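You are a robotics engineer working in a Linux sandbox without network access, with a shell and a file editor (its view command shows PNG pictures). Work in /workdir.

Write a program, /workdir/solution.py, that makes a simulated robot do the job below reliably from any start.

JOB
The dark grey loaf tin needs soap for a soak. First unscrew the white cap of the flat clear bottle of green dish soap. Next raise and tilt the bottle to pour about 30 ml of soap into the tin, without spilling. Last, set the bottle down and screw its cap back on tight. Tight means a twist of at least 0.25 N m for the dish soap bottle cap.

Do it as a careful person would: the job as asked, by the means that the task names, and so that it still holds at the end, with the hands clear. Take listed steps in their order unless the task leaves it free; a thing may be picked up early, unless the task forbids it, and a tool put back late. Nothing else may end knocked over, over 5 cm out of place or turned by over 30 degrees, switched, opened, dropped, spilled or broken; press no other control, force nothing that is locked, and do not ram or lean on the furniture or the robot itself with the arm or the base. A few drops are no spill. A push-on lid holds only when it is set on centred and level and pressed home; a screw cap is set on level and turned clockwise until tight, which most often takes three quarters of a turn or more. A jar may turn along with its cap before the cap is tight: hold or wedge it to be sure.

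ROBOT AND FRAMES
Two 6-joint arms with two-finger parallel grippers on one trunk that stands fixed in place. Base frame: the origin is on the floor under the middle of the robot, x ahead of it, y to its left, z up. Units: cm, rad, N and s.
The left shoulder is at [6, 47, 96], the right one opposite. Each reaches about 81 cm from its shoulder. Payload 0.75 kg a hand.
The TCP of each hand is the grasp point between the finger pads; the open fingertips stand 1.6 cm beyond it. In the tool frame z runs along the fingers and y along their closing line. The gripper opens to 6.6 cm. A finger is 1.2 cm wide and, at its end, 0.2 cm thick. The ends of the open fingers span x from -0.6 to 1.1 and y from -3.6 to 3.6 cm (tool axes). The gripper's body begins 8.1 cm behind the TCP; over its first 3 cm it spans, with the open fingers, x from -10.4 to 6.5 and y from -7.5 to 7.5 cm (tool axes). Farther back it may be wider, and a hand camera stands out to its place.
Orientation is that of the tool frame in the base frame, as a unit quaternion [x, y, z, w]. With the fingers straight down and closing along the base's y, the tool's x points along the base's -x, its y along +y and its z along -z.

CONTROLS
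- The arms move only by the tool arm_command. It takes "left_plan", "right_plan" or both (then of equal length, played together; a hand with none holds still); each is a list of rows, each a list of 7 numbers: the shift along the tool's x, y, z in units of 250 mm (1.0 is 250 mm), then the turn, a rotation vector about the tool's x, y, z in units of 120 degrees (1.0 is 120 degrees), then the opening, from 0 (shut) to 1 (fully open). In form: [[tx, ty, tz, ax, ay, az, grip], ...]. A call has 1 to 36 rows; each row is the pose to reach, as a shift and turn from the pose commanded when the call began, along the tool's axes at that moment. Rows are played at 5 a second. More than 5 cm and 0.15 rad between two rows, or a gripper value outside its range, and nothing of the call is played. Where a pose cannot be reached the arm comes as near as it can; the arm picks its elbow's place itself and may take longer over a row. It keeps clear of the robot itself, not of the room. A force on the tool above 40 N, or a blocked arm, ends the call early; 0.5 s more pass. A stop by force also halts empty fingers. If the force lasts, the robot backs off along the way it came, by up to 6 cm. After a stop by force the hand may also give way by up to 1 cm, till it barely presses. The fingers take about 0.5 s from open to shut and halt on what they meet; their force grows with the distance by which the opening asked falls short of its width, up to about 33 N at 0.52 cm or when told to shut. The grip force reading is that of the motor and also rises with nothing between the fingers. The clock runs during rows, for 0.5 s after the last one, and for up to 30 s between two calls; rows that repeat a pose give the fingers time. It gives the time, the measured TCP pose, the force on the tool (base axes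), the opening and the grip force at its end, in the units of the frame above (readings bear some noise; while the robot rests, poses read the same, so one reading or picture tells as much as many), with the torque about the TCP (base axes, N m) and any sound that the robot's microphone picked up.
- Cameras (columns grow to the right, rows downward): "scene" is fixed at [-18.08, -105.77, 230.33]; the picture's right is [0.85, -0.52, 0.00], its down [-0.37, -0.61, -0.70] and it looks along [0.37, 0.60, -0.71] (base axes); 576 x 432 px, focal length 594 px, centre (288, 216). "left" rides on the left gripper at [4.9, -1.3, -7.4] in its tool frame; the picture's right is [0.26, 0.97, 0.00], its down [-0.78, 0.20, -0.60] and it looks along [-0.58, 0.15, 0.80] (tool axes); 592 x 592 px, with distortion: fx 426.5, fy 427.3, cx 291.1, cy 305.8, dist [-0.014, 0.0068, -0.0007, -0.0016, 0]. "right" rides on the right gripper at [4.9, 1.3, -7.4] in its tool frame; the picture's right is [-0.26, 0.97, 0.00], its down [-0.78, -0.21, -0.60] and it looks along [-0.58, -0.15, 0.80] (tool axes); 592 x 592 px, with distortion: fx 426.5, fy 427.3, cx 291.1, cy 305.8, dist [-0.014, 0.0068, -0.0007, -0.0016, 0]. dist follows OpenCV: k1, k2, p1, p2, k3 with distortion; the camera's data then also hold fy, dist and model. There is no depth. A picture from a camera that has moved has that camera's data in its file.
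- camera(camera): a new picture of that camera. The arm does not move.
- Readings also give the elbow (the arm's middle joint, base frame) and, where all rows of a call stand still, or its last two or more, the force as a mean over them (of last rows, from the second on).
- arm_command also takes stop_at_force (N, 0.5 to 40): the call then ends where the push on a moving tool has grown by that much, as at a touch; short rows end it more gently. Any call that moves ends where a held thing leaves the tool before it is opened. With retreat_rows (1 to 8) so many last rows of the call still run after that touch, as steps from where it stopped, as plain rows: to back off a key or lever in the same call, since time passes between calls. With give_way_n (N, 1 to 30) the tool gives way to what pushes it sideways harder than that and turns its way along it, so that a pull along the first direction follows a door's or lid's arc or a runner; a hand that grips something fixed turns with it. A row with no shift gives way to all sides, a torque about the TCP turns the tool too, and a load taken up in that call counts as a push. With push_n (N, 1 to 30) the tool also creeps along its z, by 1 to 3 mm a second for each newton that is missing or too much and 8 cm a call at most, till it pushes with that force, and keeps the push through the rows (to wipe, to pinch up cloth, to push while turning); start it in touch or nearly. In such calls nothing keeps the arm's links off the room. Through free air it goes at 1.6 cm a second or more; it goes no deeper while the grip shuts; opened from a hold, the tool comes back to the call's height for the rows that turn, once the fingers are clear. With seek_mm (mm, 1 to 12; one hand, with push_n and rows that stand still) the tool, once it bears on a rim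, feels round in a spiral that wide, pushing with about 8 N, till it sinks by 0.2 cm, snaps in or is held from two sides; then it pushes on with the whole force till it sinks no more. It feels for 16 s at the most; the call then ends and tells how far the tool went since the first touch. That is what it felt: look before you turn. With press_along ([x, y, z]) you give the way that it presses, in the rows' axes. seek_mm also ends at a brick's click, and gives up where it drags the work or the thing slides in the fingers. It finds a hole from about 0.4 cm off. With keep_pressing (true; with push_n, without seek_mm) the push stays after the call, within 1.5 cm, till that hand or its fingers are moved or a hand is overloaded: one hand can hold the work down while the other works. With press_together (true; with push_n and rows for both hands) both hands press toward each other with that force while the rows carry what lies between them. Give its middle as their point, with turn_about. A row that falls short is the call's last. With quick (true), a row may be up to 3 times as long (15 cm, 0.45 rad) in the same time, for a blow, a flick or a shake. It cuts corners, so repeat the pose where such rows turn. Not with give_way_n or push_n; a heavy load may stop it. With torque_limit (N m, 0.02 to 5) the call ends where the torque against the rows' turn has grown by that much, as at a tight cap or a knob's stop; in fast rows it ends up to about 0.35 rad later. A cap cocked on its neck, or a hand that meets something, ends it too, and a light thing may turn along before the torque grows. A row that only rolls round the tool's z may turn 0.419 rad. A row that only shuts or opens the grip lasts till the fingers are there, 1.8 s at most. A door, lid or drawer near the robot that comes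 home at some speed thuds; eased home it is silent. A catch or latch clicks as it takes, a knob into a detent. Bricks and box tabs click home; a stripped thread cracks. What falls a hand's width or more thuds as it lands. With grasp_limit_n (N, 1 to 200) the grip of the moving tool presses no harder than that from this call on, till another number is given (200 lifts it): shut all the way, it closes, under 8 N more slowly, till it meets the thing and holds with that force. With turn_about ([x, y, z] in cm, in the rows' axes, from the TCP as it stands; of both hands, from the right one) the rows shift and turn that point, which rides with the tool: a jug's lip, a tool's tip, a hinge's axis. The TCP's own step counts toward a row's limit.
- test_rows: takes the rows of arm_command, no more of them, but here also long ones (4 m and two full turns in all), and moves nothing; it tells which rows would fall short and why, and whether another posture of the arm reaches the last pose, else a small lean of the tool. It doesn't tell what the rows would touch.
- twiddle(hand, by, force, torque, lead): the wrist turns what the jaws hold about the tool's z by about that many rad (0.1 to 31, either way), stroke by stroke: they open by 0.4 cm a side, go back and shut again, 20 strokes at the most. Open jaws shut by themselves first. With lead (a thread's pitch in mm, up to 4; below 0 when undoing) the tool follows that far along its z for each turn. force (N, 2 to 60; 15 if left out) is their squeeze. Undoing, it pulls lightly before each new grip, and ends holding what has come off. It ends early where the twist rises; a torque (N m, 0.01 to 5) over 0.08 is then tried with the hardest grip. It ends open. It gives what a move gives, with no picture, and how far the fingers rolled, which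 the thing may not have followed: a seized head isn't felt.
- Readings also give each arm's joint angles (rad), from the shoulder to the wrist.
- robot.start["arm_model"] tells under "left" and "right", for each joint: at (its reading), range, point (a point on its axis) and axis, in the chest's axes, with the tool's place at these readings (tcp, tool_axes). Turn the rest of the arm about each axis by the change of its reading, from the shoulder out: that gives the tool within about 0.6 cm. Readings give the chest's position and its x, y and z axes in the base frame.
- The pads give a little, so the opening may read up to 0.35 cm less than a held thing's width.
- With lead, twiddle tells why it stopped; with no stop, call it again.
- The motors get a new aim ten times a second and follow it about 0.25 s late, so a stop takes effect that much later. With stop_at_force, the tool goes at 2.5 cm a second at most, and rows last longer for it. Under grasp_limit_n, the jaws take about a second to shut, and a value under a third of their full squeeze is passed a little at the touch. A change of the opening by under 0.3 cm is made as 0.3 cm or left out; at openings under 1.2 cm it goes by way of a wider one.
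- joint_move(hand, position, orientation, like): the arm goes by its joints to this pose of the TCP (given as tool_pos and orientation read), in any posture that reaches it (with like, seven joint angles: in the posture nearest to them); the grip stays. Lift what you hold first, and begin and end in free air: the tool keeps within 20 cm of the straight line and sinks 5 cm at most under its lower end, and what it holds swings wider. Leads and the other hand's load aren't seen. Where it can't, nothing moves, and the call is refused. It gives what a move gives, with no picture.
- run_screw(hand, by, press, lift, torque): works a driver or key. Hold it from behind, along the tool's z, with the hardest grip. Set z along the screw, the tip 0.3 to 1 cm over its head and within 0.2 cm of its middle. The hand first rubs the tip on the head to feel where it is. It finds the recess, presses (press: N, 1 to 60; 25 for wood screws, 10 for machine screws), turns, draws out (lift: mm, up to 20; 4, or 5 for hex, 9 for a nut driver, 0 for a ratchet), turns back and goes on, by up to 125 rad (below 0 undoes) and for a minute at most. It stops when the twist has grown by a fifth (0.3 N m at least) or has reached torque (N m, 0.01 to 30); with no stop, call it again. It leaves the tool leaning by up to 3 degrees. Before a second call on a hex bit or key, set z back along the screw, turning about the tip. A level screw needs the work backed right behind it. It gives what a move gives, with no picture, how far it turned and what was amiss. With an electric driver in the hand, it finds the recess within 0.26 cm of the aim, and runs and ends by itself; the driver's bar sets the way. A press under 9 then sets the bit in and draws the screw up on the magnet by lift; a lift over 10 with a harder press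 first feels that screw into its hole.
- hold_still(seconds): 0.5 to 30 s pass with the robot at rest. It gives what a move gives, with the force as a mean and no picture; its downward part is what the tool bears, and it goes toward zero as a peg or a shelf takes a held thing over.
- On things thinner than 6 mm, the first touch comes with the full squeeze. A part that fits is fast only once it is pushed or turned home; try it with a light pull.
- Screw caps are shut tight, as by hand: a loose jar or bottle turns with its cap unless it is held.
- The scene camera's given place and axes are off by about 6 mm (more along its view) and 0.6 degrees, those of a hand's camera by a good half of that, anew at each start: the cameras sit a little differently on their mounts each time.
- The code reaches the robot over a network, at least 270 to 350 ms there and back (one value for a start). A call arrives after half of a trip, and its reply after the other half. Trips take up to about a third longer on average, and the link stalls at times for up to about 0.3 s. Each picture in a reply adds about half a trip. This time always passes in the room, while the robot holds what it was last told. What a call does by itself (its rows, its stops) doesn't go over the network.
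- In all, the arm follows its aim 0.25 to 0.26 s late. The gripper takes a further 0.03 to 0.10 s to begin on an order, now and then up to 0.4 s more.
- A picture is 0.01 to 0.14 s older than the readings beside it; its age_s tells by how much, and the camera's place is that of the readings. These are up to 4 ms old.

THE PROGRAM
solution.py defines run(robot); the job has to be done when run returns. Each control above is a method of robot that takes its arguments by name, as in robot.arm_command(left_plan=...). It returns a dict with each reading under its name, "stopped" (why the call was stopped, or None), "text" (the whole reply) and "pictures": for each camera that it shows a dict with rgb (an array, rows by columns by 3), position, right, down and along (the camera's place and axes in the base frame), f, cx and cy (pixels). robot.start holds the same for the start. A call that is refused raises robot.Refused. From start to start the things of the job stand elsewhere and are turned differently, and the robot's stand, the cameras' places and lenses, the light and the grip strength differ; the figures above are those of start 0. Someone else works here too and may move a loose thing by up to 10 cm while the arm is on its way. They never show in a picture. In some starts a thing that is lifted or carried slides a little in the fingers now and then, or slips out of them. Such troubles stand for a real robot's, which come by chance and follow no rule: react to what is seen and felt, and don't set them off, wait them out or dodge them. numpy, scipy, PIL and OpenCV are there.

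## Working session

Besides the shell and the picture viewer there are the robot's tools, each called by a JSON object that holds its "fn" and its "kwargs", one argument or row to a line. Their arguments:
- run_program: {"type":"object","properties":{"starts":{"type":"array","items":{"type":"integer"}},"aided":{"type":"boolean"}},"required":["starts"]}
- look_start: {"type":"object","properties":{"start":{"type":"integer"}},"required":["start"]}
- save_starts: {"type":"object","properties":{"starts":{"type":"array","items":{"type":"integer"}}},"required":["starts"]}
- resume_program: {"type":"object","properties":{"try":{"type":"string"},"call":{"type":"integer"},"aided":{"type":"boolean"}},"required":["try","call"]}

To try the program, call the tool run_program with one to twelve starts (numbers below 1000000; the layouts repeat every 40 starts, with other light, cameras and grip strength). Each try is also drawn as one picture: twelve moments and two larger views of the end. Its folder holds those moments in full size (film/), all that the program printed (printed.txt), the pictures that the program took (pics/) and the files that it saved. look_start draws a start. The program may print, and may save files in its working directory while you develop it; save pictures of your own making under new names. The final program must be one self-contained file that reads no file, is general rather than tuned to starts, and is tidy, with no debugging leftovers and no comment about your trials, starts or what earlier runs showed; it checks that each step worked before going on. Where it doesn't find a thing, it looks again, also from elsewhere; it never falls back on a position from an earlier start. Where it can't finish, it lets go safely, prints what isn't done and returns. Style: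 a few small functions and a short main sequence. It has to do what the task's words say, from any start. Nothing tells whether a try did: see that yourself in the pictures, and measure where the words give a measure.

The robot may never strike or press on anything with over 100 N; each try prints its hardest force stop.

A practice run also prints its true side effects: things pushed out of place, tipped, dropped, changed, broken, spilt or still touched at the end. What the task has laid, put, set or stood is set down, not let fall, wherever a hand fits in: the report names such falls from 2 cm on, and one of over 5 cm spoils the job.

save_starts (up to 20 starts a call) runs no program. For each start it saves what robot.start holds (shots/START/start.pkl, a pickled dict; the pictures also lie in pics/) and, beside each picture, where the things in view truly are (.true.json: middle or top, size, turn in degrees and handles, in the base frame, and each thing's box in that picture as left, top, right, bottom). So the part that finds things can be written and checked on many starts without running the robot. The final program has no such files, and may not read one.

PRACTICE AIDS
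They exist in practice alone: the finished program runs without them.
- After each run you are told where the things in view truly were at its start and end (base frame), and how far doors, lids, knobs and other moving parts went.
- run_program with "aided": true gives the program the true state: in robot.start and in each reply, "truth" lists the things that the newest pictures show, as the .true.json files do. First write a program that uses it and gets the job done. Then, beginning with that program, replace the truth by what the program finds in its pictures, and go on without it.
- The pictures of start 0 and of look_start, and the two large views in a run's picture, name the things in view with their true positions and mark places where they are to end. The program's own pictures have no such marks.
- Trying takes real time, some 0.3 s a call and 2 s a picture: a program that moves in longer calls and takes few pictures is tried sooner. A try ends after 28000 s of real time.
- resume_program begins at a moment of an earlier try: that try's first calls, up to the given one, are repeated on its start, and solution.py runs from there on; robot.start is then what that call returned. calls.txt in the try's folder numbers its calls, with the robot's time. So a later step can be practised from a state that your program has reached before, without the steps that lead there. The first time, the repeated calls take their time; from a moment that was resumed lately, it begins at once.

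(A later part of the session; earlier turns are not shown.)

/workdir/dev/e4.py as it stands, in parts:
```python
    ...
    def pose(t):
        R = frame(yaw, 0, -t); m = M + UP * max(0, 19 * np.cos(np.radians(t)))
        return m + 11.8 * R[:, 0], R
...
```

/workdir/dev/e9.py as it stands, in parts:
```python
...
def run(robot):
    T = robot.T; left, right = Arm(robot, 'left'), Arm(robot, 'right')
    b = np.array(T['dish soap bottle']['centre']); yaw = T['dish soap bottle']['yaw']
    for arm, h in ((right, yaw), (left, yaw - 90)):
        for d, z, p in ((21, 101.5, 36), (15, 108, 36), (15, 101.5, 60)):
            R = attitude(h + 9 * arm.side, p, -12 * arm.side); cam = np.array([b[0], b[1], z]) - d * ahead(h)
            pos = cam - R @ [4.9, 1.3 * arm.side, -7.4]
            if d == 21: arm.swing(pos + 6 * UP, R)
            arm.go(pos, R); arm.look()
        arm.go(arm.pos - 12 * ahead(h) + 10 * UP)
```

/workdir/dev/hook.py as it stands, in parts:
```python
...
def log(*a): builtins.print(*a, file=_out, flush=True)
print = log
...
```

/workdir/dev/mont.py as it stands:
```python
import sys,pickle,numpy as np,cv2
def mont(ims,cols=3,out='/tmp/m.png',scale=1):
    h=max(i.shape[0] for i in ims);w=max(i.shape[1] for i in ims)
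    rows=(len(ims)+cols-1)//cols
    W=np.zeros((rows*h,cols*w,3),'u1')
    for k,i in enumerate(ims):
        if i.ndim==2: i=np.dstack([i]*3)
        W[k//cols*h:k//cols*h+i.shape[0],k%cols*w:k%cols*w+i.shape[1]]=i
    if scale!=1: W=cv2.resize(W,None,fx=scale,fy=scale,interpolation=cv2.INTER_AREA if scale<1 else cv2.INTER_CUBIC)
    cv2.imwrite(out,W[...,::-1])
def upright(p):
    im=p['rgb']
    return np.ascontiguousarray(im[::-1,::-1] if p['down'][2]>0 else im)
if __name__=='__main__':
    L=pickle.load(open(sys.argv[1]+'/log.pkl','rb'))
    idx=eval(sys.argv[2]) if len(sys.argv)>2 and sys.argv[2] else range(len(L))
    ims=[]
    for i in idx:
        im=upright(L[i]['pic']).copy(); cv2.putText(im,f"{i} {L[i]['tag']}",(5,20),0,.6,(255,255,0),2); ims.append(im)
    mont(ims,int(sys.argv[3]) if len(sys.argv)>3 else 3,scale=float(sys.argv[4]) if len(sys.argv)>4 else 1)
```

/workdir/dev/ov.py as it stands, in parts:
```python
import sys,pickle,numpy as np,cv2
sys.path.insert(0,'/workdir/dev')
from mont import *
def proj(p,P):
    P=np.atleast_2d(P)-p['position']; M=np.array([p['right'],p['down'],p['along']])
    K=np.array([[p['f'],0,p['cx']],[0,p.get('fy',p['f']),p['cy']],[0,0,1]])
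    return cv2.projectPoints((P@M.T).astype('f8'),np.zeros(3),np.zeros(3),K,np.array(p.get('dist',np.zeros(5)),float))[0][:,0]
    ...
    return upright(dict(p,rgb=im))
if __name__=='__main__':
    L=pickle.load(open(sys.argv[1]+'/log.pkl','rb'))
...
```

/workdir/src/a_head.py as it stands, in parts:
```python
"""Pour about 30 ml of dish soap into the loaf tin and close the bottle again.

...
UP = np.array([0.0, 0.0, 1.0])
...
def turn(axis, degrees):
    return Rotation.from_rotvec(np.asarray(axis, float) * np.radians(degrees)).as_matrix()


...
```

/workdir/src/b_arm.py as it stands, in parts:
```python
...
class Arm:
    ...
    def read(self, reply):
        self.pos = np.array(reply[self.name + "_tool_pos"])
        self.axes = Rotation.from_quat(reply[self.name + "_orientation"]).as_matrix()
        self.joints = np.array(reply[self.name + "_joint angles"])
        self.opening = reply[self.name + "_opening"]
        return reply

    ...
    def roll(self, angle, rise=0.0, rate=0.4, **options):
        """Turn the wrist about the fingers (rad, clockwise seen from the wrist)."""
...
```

View /tmp/m.png

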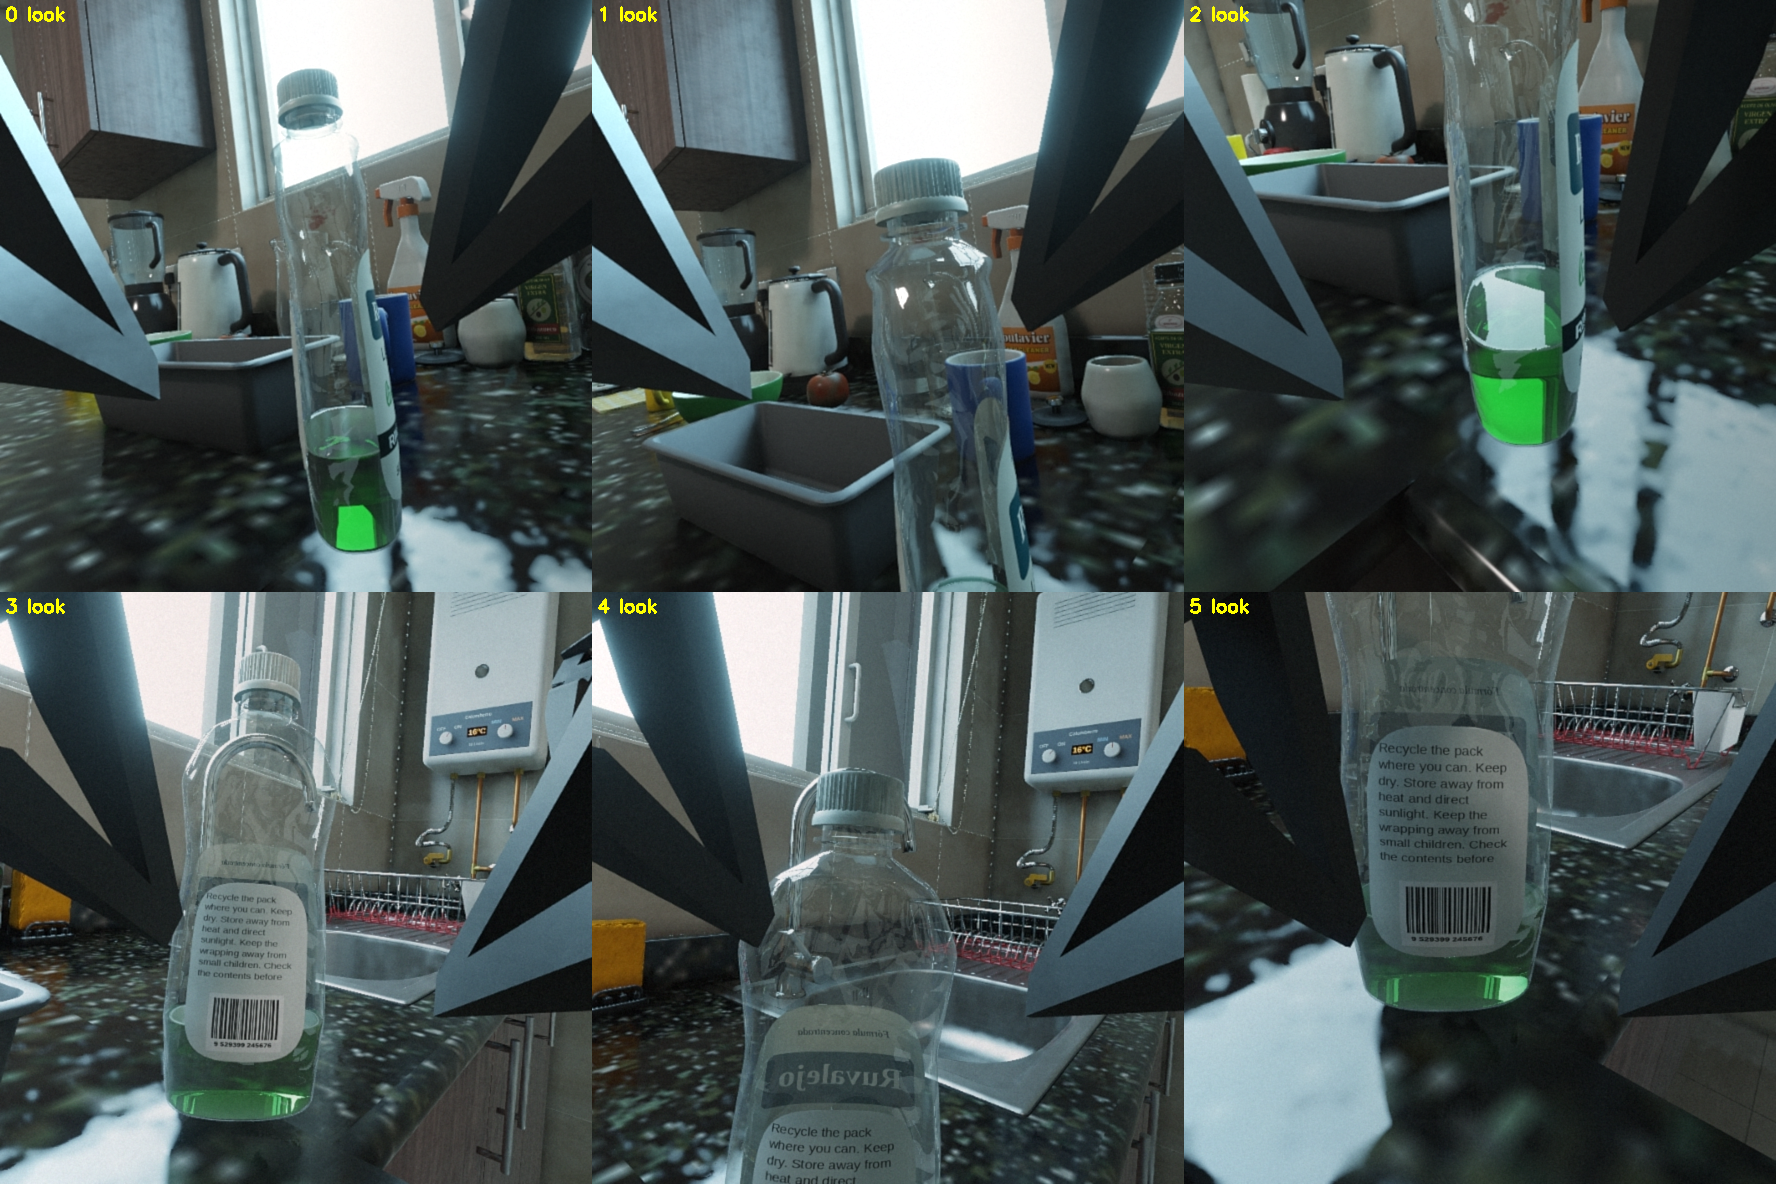

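```bash
cd /workdir && cat > dev/rect.py <<'E'
import sys,pickle,numpy as np,cv2
sys.path.insert(0,'/workdir/dev')
from ov import proj
from mont import mont
from scipy.spatial.transform import Rotation as Ro
def ray(p,uv):
    K=np.array([[p['f'],0,p['cx']],[0,p['fy'],p['cy']],[0,0,1]])
    x=cv2.undistortPoints(np.array([[uv]],float),K,np.array(p['dist'],float))[0,0]
    v=np.array([p['right'],p['down'],p['along']]).T@[x[0],x[1],1]; return v/np.linalg.norm(v)
def fix(p,uvs,Ps):
    a=[ray(p,uv) for uv in uvs]; b=[(P-p['position'])/np.linalg.norm(P-p['position']) for P in np.array(Ps,float)]
    R,e=Ro.align_vectors(b,a); print('rot',R.as_rotvec(degrees=True).round(1),e, np.degrees(np.arccos(a[0]@a[1])),np.degrees(np.arccos(b[0]@b[1])))
    return dict(p,right=R.apply(p['right']),down=R.apply(p['down']),along=R.apply(p['along']))
def rect(p,o,u,s=50,w=5,h0=-2,h1=23):
    U,H=np.meshgrid(np.arange(-w,w,1/s),np.arange(h1,h0,-1/s))
    P=o+U[...,None]*u+H[...,None]*[0,0,1]
    q=proj(p,P.reshape(-1,3)).reshape(*U.shape,2).astype('f4')
    im=cv2.remap(p['rgb'],q[...,0],q[...,1],cv2.INTER_CUBIC); im=(255*(im/255)**.6).astype('u1')
    for k in range(-w,w+1):
        for j in range(h0,h1+1):
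            cv2.circle(im,(int((k+w)*s),int((h1-j)*s)),2,(255,0,0) if k else (255,255,0),-1)
    for j in range(h0,h1): cv2.putText(im,str(j),(3,int((h1-j)*s)-3),0,.5,(255,255,0),1)
    return im
if __name__=='__main__':
    L=pickle.load(open('runs/012_start1/log.pkl','rb')); b=np.array([48.3,-7.8,90]); w=np.array([np.cos(np.radians(42)),np.sin(np.radians(42)),0]); n=np.array([-w[1],w[0],0]); U=np.array([0,0,1.])
    f=lambda u,v:(591-u,591-v)
    p0=fix(L[0]['pic'],[f(308,68),f(357,553)],[b+21.7*U-1.5*w,b-3.4*w])
    p3=fix(L[3]['pic'],[f(270,54),f(242,529)],[b+21.7*U+1.5*n,b+1.9*n])
    p1=fix(L[1]['pic'],[f(326,158),f(372,580)],[b+21.7*U-1.5*w,b+4.3*U+3.8*w])
    mont([rect(p0,b,-n),rect(p3,b,-w),rect(p1,b,-n)],3)
E
python3 dev/rect.py
```

```text
rot [ 1.9  2.9 -2.9] 0.015031864567715636 59.28644028379882 60.50445498150209
rot [-0.2  1.2  1.3] 0.007150892680070247 58.145849333839486 58.72527583305777
rot [ 2.2  3.1 -2.7] 0.009347250522000704 51.21750515918271 51.97489993187601
```

View /tmp/m.png

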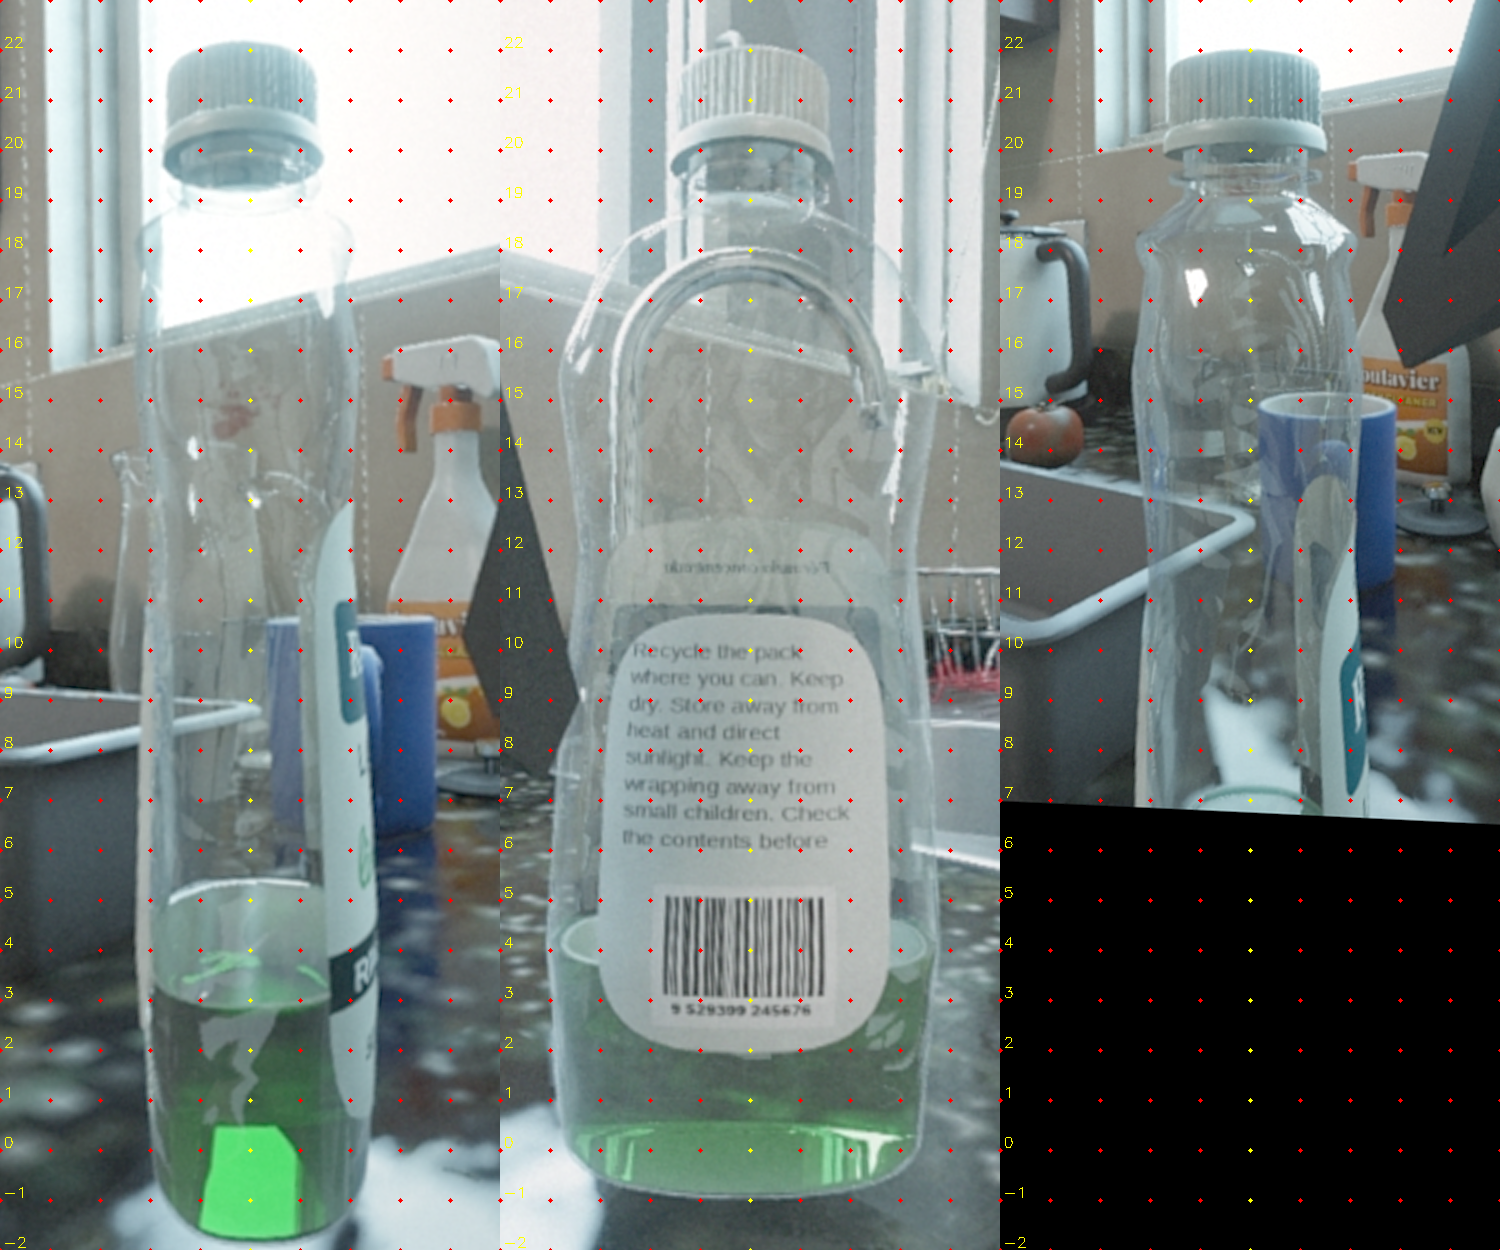

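```bash
cd /workdir && python3 - <<'E'
import sys,pickle,numpy as np,cv2
sys.path.insert(0,'dev')
from mont import mont
ims=[]
for runs,idx in (([3,7,13,17,24,39],[0]),([3,7,13,17,24,39],[1])):
    for s in runs:
        L=pickle.load(open(f'runs/009_start{s}/log.pkl','rb'))
        im=L[idx[0]]['pic']['rgb'].copy(); cv2.putText(im,str(s),(5,20),0,.7,(255,255,0),2); ims.append(im)
mont(ims,4,scale=.8)
E
```

```text
(no output)
```

View /tmp/m.png

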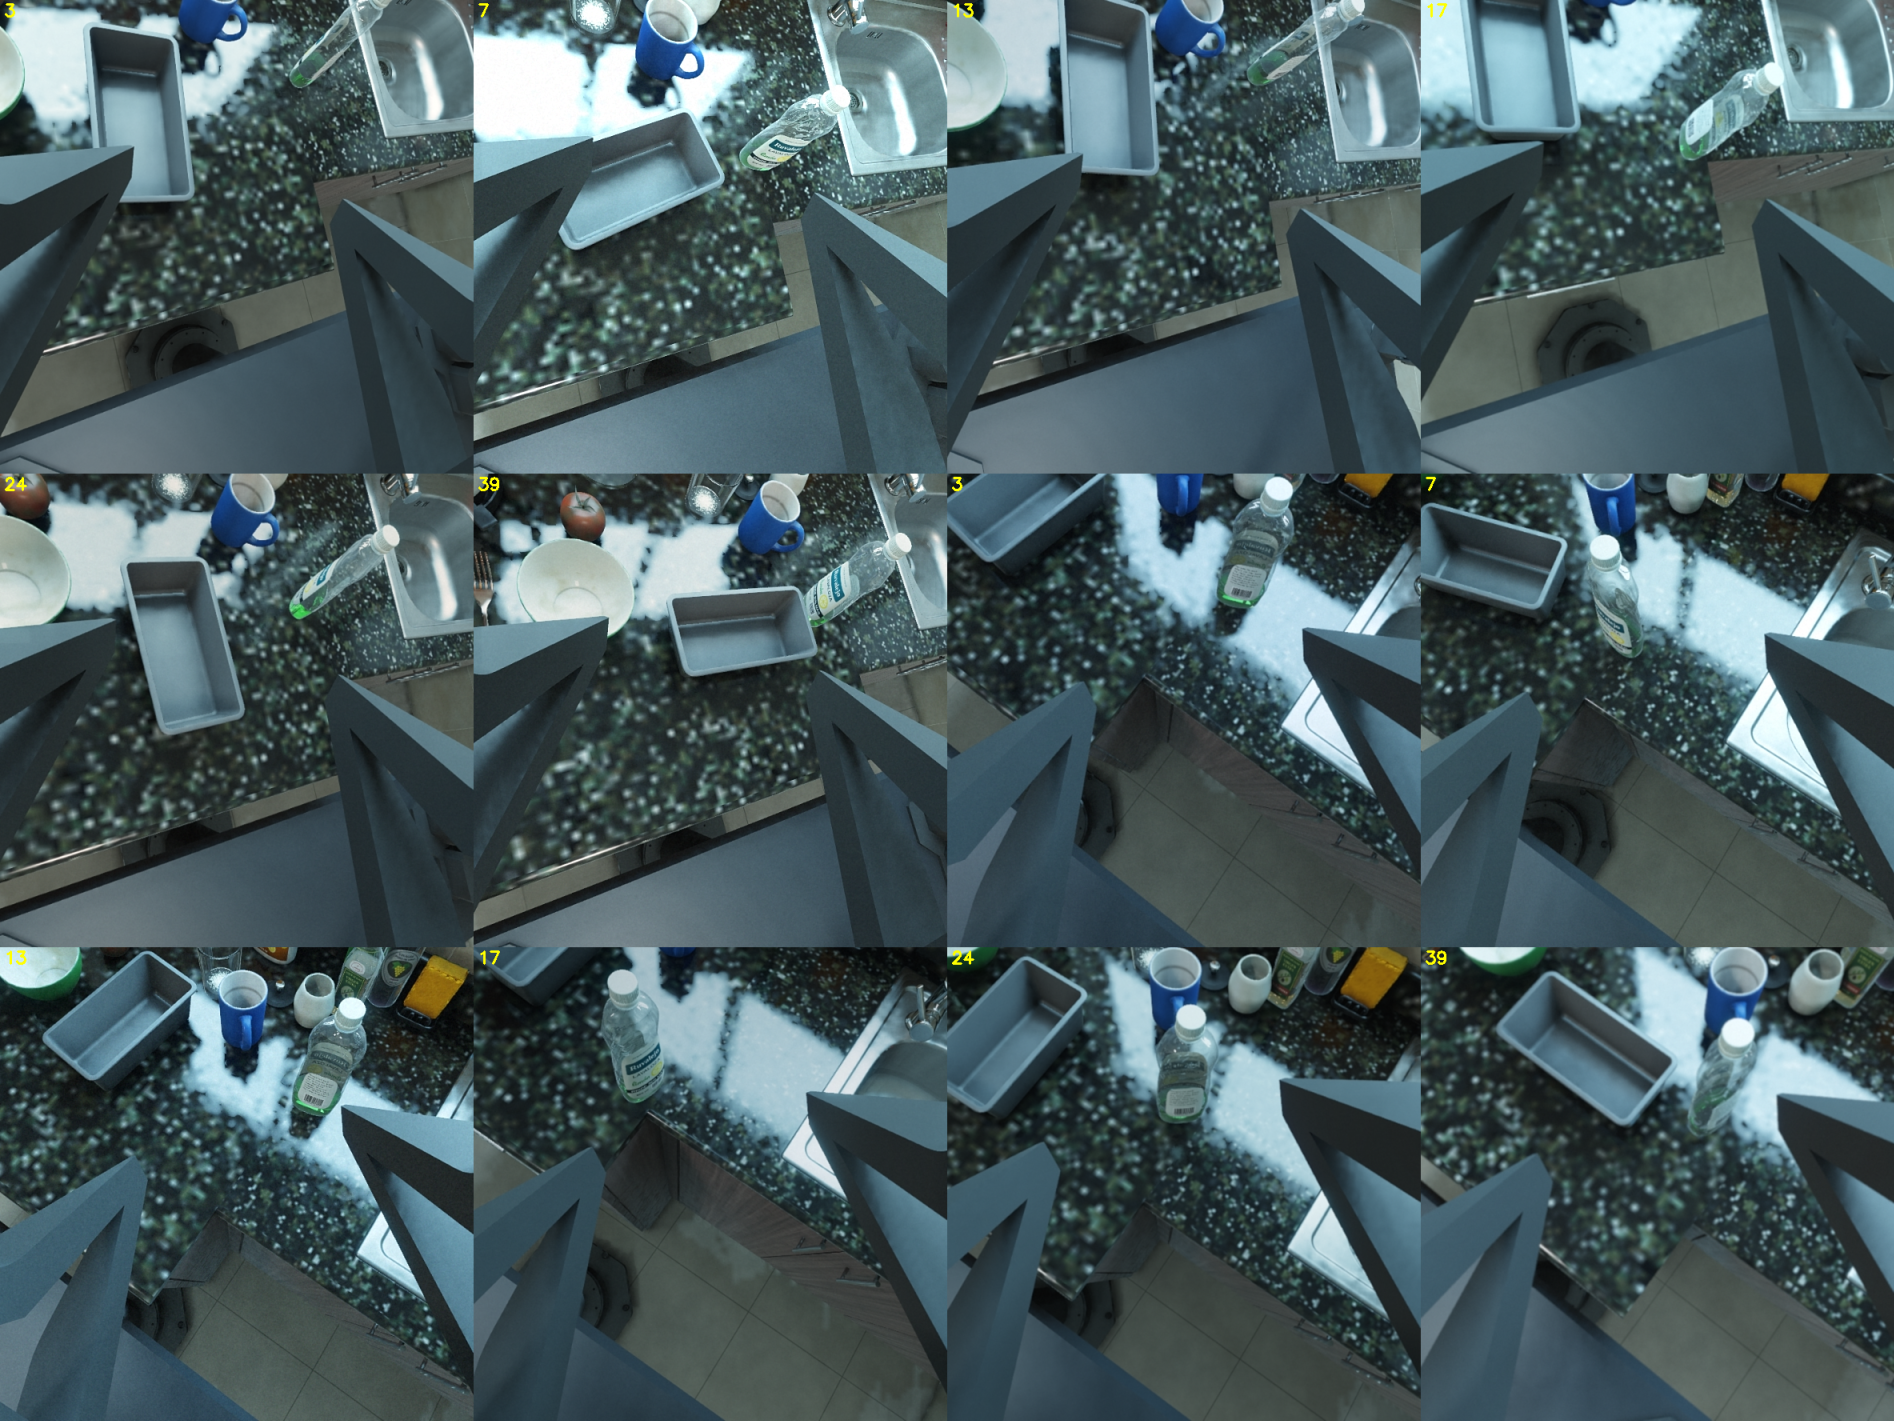

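```bash
cd /workdir && cat > dev/fm.py <<'E'
import sys,pickle,numpy as np,cv2
sys.path.insert(0,'/workdir/dev')
from mont import mont
from ov import proj
from scipy.spatial.transform import Rotation as Ro
H=np.array([[-.65,0,1.65],[.65,0,1.65],[1.15,.5,1.6],[-.65,.5,1.6],[-2.6,0,-5],[2.2,0,-5],[2.6,3.2,-5],[-2.2,3.2,-5]])
ims=[]
for run,i in (('009_start7',0),('009_start7',1),('009_start24',1),('010_start7',8),('010_start7',1),('009_start7',5)):
    e=pickle.load(open(f'runs/{run}/log.pkl','rb'))[i]; c=e['cam']; r=e['last']; im=(255*(e['pic']['rgb']/255)**.6).astype('u1')
    R=Ro.from_quat(r[c+'_orientation']).as_matrix()
    for s in (1,-1):
        P=(H+[0,r[c+'_opening']/2,0])*[1,s,1]@R.T+r[c+'_tool_pos']; q=proj(dict(e['pic'],dist=np.zeros(5)),P).astype('i4')
        cv2.polylines(im,[cv2.convexHull(q)],True,(255,0,255),1)
        for k,x in enumerate(q): cv2.putText(im,str(k),tuple(map(int,x)),0,.5,(255,255,0),1)
    ims.append(im)
mont(ims,3)
E
python3 dev/fm.py
```

```text
(no output)
```

View /tmp/m.png

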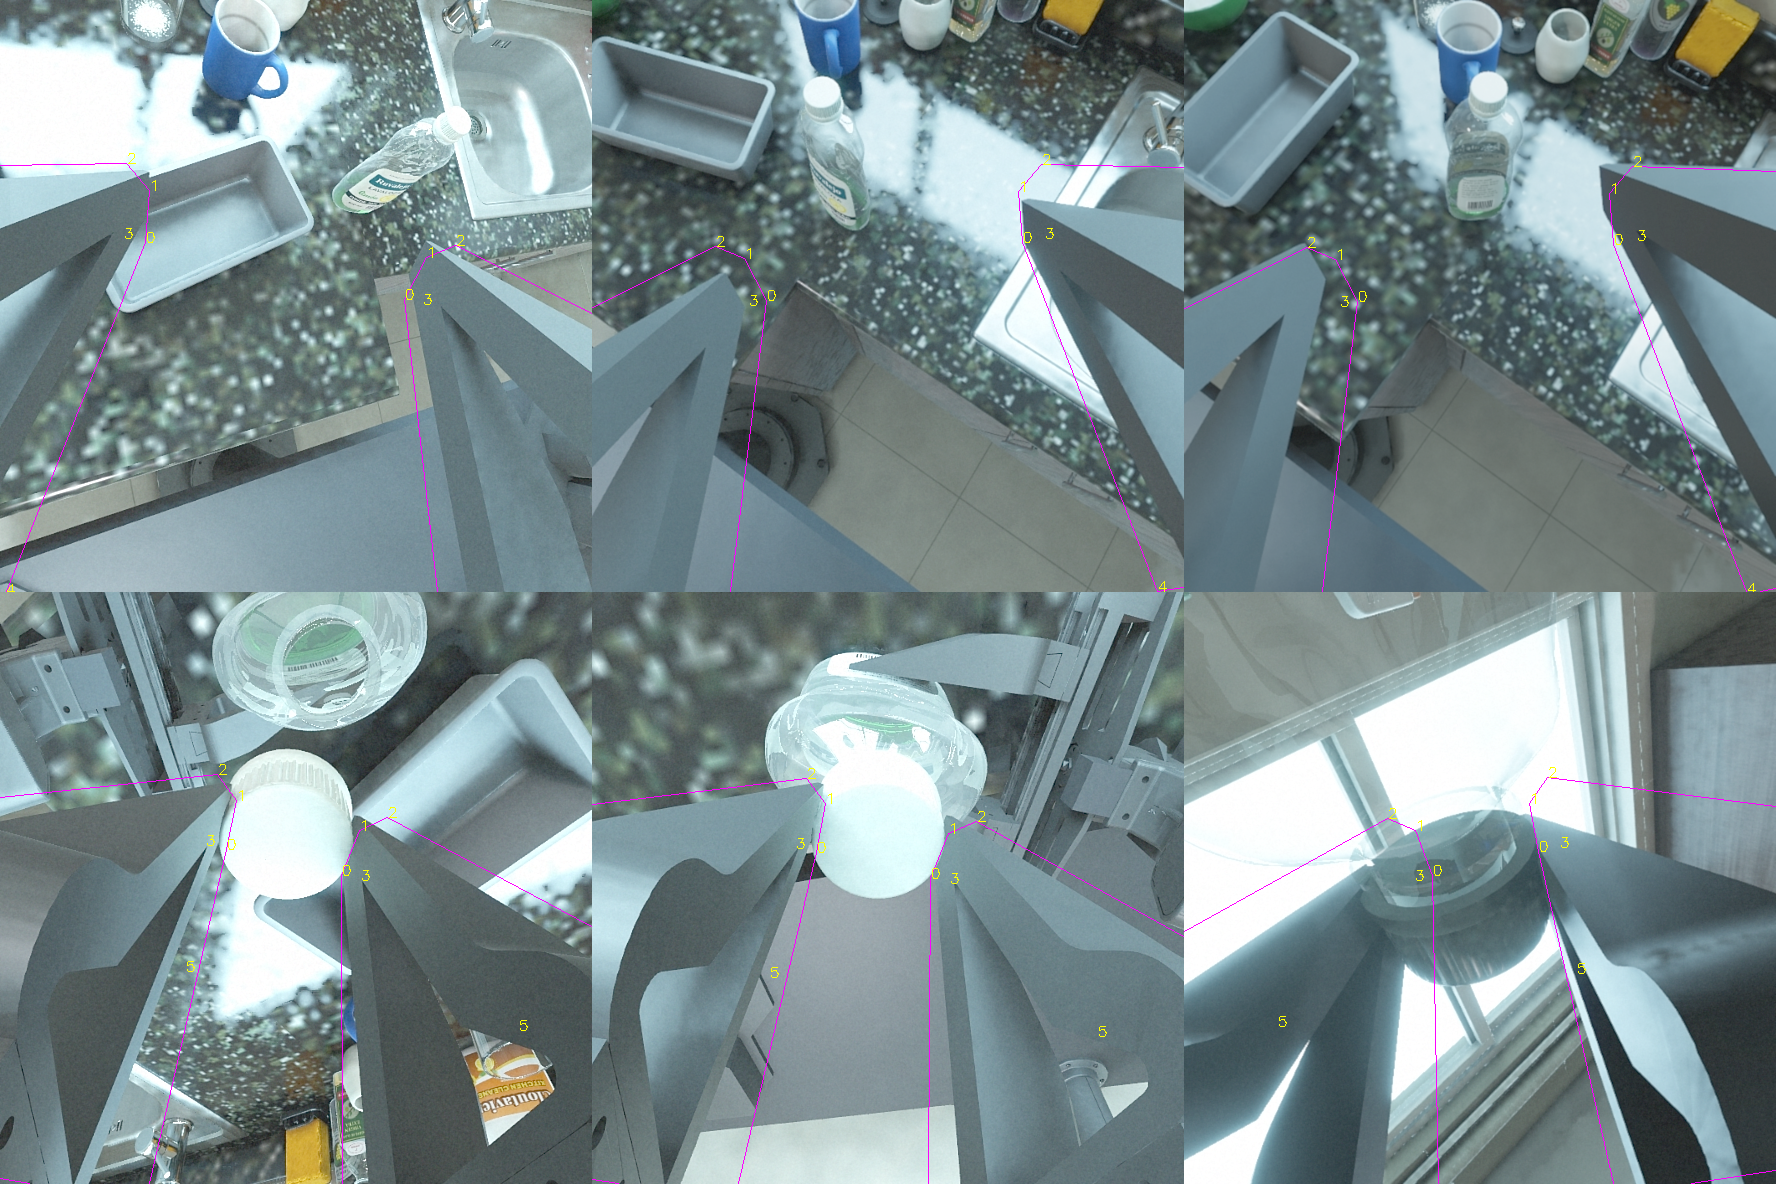

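```bash
cd /workdir && cat > src/c_see.py <<'E'


# ---------------------------------------------------------------- shapes

def rings(sections, power=2.0, count=48):
    """Level superellipses, one for each (height, half length, half width)."""
    height, a, b = np.array(sections, float).T[:, :, None]
    t = np.linspace(0, 2 * np.pi, count, endpoint=False)
    radius = (np.abs(np.cos(t)) ** power + np.abs(np.sin(t)) ** power) ** (-1 / power)
    return np.stack(np.broadcast_arrays(a * radius * np.cos(t), b * radius * np.sin(t), height), axis=-1)


def along_loop(points):
    return np.roll(points, -1, axis=-2) - np.roll(points, 1, axis=-2)


def unit(v):
    return v / np.linalg.norm(v, axis=-1, keepdims=True)


def skin(sections, power=2.0, spacing=0.25):
    """Points and normals of a smooth surface through the sections."""
    sections = np.array(sections, float)
    run = np.r_[0, np.cumsum(np.linalg.norm(np.diff(sections[:, :2], axis=0), axis=1))]
    points = rings(np.transpose([np.interp(np.arange(0, run[-1], spacing), run, c) for c in sections.T]), power)
    return points, unit(np.cross(along_loop(points), np.gradient(points, axis=0)))


def label(low, high, half, side):
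    """The border of a label on one of the bottle's flat sides."""
    x, z, _ = rings([(0, half, (high - low) / 2)], 4)[0].T
    z = z + (low + high) / 2
    a, b = (np.interp(z, *np.transpose(BODY)[[0, k]]) for k in (1, 2))
    return np.c_[x, side * b * (1 - np.abs(x / a) ** 2.6) ** (1 / 2.6), z]


class Shape:
    """Smooth surfaces and closed lines, about a point on the worktop."""

    def __init__(self, skins=(), loops=()):
        self.skins, self.loops = skins, loops

    def outline(self, eye):
        """Points of the edges that show from eye, and the way that they run."""
        parts = [(loop, along_loop(loop)) for loop in self.loops]
        for points, normals in self.skins:
            front = np.sum(normals * (points - eye), axis=-1) < 0
            rim = front & ~ndimage.minimum_filter(front, footprint=[[0, 1, 0], [1, 1, 1], [0, 1, 0]],
                                                  mode=("nearest", "wrap")[0])
            parts.append((points[rim], np.cross(normals[rim], points[rim] - eye)))
        return [np.concatenate(column) for column in zip(*parts)]


BODY = [(0, 3.0, 1.5), (0.05, 3.4, 1.85), (0.4, 3.7, 2.1), (3, 3.92, 2.25), (4.5, 3.95, 2.25), (8, 3.75, 2.2),
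        (10, 3.5, 2.1), (12.5, 3.33, 2.0), (14, 3.55, 2.1), (15.5, 3.8, 2.2), (16.5, 3.6, 2.15), (17.5, 3.1, 2.1),
        (18.3, 2.4, 1.9), (18.9, 1.3, 1.3)]
CAP_SKIN = skin([(h, r, r) for h, r in ((19.9, 1.3), (19.9, 1.58), (20.3, 1.58), (20.4, 1.48), (21.55, 1.46),
                                        (21.7, 1.3), (21.7, 1.0))], spacing=0.1)
CAP = Shape([CAP_SKIN])
BOTTLE = Shape([CAP_SKIN, skin(BODY, 2.6, 0.4)], [label(1.7, 13, 3.0, -1), label(2.7, 10.6, 2.6, 1)])
NECK = Shape(loops=list(rings([(21.3, 1.27, 1.27), (21.3, 1.05, 1.05)])))
TIN = Shape(loops=list(rings([(6.8, 12.5, 6.5), (6.8, 11.85, 5.85), (0.3, 10.4, 4.5)], 14, 72)))


# ---------------------------------------------------------------- pictures

class View:
    """A picture of a hand's camera, with its edges and the part that the fingers leave free."""
    FINGER = np.array([[-0.8, -0.1, 1.8], [1.3, -0.1, 1.8], [-2.2, 0, -5], [-2.2, 3.2, -5], [2.9, 3.2, -5]])

    def __init__(self, picture, arm):
        self.lens = np.array([[picture["f"], 0, picture["cx"]], [0, picture.get("fy", picture["f"]), picture["cy"]],
                              [0, 0, 1]])
        self.rgb = cv2.undistort(np.asarray(picture["rgb"], np.uint8), self.lens,
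                                 np.array(picture.get("dist", [0] * 5), float)).astype(np.float32)
        self.eye, self.pivot = np.array(picture["position"]), arm.pos
        self.axes = np.array([picture["right"], picture["down"], picture["along"]])
        self.free = np.zeros(self.rgb.shape[:2], np.uint8)
        self.free[4:-4, 4:-4] = 1
        for side in (1, -1):
            self.hide((self.FINGER + [0, arm.opening / 2, 0]) * [1, side, 1] @ arm.axes.T + arm.pos)
        smooth = np.sqrt(cv2.GaussianBlur(self.rgb, (0, 0), 0.8) + 8)
        gradient = cv2.Sobel(smooth, -1, 1, 0) + 1j * cv2.Sobel(smooth, -1, 0, 1)
        self.edges = np.sum(gradient ** 2, axis=2) / (np.sum(np.abs(gradient) ** 2, axis=2) + EPS)

    def pixels(self, points):
        """Places in the picture as column + i row."""
        q = (points - self.eye) @ (self.lens @ self.axes).T
        return (q[..., 0] + 1j * q[..., 1]) / np.maximum(q[..., 2], 0.5)

    def hide(self, points):
        at = self.pixels(points)
        cv2.fillConvexPoly(self.free, cv2.convexHull(np.c_[at.real, at.imag].astype(np.int32)), 0)

    def sample(self, image, at):
        rows, columns = image.shape[:2]
        return image[np.clip(at.imag + 0.5, 0, rows - 1).astype(int), np.clip(at.real + 0.5, 0, columns - 1).astype(int)]

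    def place(self, points, poses):
        """Where the camera takes the points to be; a pose is x, y, z, yaw and the camera's own lean."""
        lean = Rotation.from_rotvec(poses[:, 4:] @ np.eye(2, 3), degrees=True).as_matrix()
        spin = Rotation.from_rotvec(poses[:, 3:4] * UP, degrees=True).as_matrix()
        shift = np.einsum("mij,mj->mi", lean, poses[:, :3] - self.pivot) + self.pivot
        return points @ np.swapaxes(lean @ spin, 1, 2) + shift[:, None]

    def trace(self, shape, pose, poses):
        points, ways = shape.outline(turn(UP, -pose[3]) @ (self.eye - pose[:3]))
        at = self.pixels(self.place(points, poses))
        way = self.pixels(self.place(points + 0.1 * unit(ways), poses)) - at
        return at, way / (np.abs(way) + 1e-9)

    def find(self, shape, guess, span, coarse=0.5, count=4000):
        """The pose within span of guess (x, y, z, yaw) at which the shape's edges fit best, and how well."""
        rng = np.random.default_rng(0)
        guess, span = np.r_[guess, 0, 0], np.r_[span, 7, 7]
        poses, best = guess + span * rng.uniform(-1, 1, (count, 6)) * [1, 1, 0.5, 1, 0.5, 0.5], guess
        widest = coarse * self.lens[0, 0] / np.linalg.norm(guess[:3] + 15 * UP - self.eye)
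        for blur in np.geomspace(max(widest, 1.5), 0.8, ROUNDS):
            field = ndimage.gaussian_filter(self.edges * self.free, blur)
            fits = np.concatenate([-np.mean((self.sample(field, at) * np.conj(way) ** 2).real, axis=1) for at, way in
                                   (self.trace(shape, best, part) for part in np.array_split(poses, len(poses) // 500))])
            off = ((poses - guess) / (span + 1e-6)) ** 2
            order = np.argsort(0.03 * off[:, [2, 4, 5]].sum(axis=1) + (off.max(axis=1) > 1) - fits)[:40]
            best, fit = poses[order[0]], fits[order[0]]
            at, way = self.trace(shape, best, best + 0.02 * np.r_[np.zeros((1, 6)), np.diag(span)])
            slope = ((at[1:] - at[0]) * np.conj(way[0])).imag / (0.02 * blur)
            spread = np.linalg.inv(slope @ slope.T / len(at[0]) + 12 * np.eye(6))
            steps = rng.multivariate_normal(np.zeros(6), STEP * spread, (24, 40)) * span
            poses = np.r_[poses[order], (poses[order] + steps).reshape(-1, 6)]
        return best, fit
EPS, ROUNDS, STEP = 3.0, 10, 0.3
E
cat > dev/h.py <<'E'
import sys,pickle,time,types,glob
sys.path.insert(0,'/workdir/dev')
from mont import mont
for f in ('a_head','b_arm','c_see'): exec(open(f'/workdir/src/{f}.py').read())
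np.set_printoptions(precision=2,suppress=True,linewidth=170)
_c={}
def load(run):
    if run not in _c: _c.clear(); _c[run]=pickle.load(open(f'/workdir/runs/{run}/log.pkl','rb'))
    return _c[run]
def view(e):
    c,r=e['cam'],e['last']
    return View(e['pic'],types.SimpleNamespace(pos=np.array(r[c+'_tool_pos']),axes=Rotation.from_quat(r[c+'_orientation']).as_matrix(),opening=r[c+'_opening']))
def true(e,name):
    for t in e['r']['truth']:
        if t['name']==name: return np.r_[t['centre'][:2],90,t['yaw']]
def draw(v,shape,pose,text='',crop=None,im=None):
    if im is None: im=(255*(v.rgb/255)**.7).astype('u1'); im[v.free==0]//=2
    at,_=v.trace(shape,pose,pose[None]); at=at[0]
    if crop:
        c=at.mean(); s=max(np.ptp(at.real),np.ptp(at.imag))*.65+10; k=crop/(2*s)
        M=np.array([[k,0,crop/2-k*c.real],[0,k,crop/2-k*c.imag]]); im=cv2.warpAffine(im,M,(crop,crop),flags=cv2.INTER_CUBIC); at=(at-c)*k+crop/2*(1+1j)
    for p in at: cv2.circle(im,(int(round(p.real)),int(round(p.imag))),1,(255,0,255),-1)
    if v.axes[1,2]>0: im=np.ascontiguousarray(im[::-1,::-1])
    cv2.putText(im,text,(4,16),0,.5,(255,255,0),1); return im
E
cat > dev/t1.py <<'E'
exec(open('/workdir/dev/h.py').read())
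ims=[]
for s in (3,7,13,17,24,39):
    L=load(f'009_start{s}')
    e=L[0]; v=view(e); t=time.time(); p,f=v.find(TIN,[57,14,90,0],[20,25,1.5,100],coarse=.8,count=30000)
    print(s,'tin',p,f,p[:4]-true(L[1],'loaf tin'),round(time.time()-t,1)); ims.append(draw(v,TIN,p,f'{s} {f:.2f}',400))
    e=L[1]; v=view(e); t=time.time(); p,f=v.find(CAP,[58,-10,90,0],[22,25,1.5,0],coarse=.3,count=30000)
    print(s,'cap',p,f,p[:4]-true(e,'dish soap bottle'),round(time.time()-t,1)); ims.append(draw(v,CAP,p,f'{s} {f:.2f}',400))
mont(ims,4)
E
python3 dev/t1.py
```

```text
3 tin [59.41 17.67 89.53 -7.26  0.97  0.54] 0.6572915094059213 [ 1.11 -0.53 -0.47 -0.26] 0.8
3 cap [ 57.98 -15.25  90.18   0.     2.18  -0.36] 0.5633807315887737 [  -9.72    1.65    0.18 -115.  ] 0.4
7 tin [ 51.93  16.6   89.47 -74.67   0.91   2.76] 0.49668981491148156 [   1.23   -0.3    -0.53 -180.67] 0.8
7 cap [51.4  -9.68 90.51  0.    1.73 -0.92] 0.6534600688242702 [ -2.1   -2.18   0.51 102.  ] 0.4
13 tin [59.55 11.75 89.86 -8.57  4.61 -3.6 ] 0.6488067434667377 [   0.15   -1.55   -0.14 -181.57] 0.7
13 cap [ 55.97 -16.86  89.58   0.    -1.73   0.15] 0.5999530411844369 [ -10.83    4.04   -0.42 -102.  ] 0.3
17 tin [72.2  17.81 90.27 -5.23  4.82  4.62] 0.47148906996531265 [ 5.1  -4.19  0.27 -2.23] 0.7
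17 cap [54.49 -2.31 90.05  0.   -0.16  1.21] 0.6150974629610422 [-0.61  2.59  0.05 15.  ] 0.4
24 tin [51.39 12.92 89.46  0.75  0.93  1.02] 0.7389776007654442 [ 1.19  0.02 -0.54 -1.25] 0.8
24 cap [ 56.49 -13.87  89.73   0.     1.43   0.47] 0.6555872011158056 [  -1.11    0.23   -0.27 -131.  ] 0.3
39 tin [ 54.48  -0.78  89.4  -89.39  -0.96   5.04] 0.7770945096765414 [   2.48   -0.18   -0.6  -178.39] 0.7
39 cap [ 78.37 -27.    89.5    0.    -1.67   2.63] 0.675237480532401 [  22.27   -6.6    -0.5  -165.  ] 0.3
```

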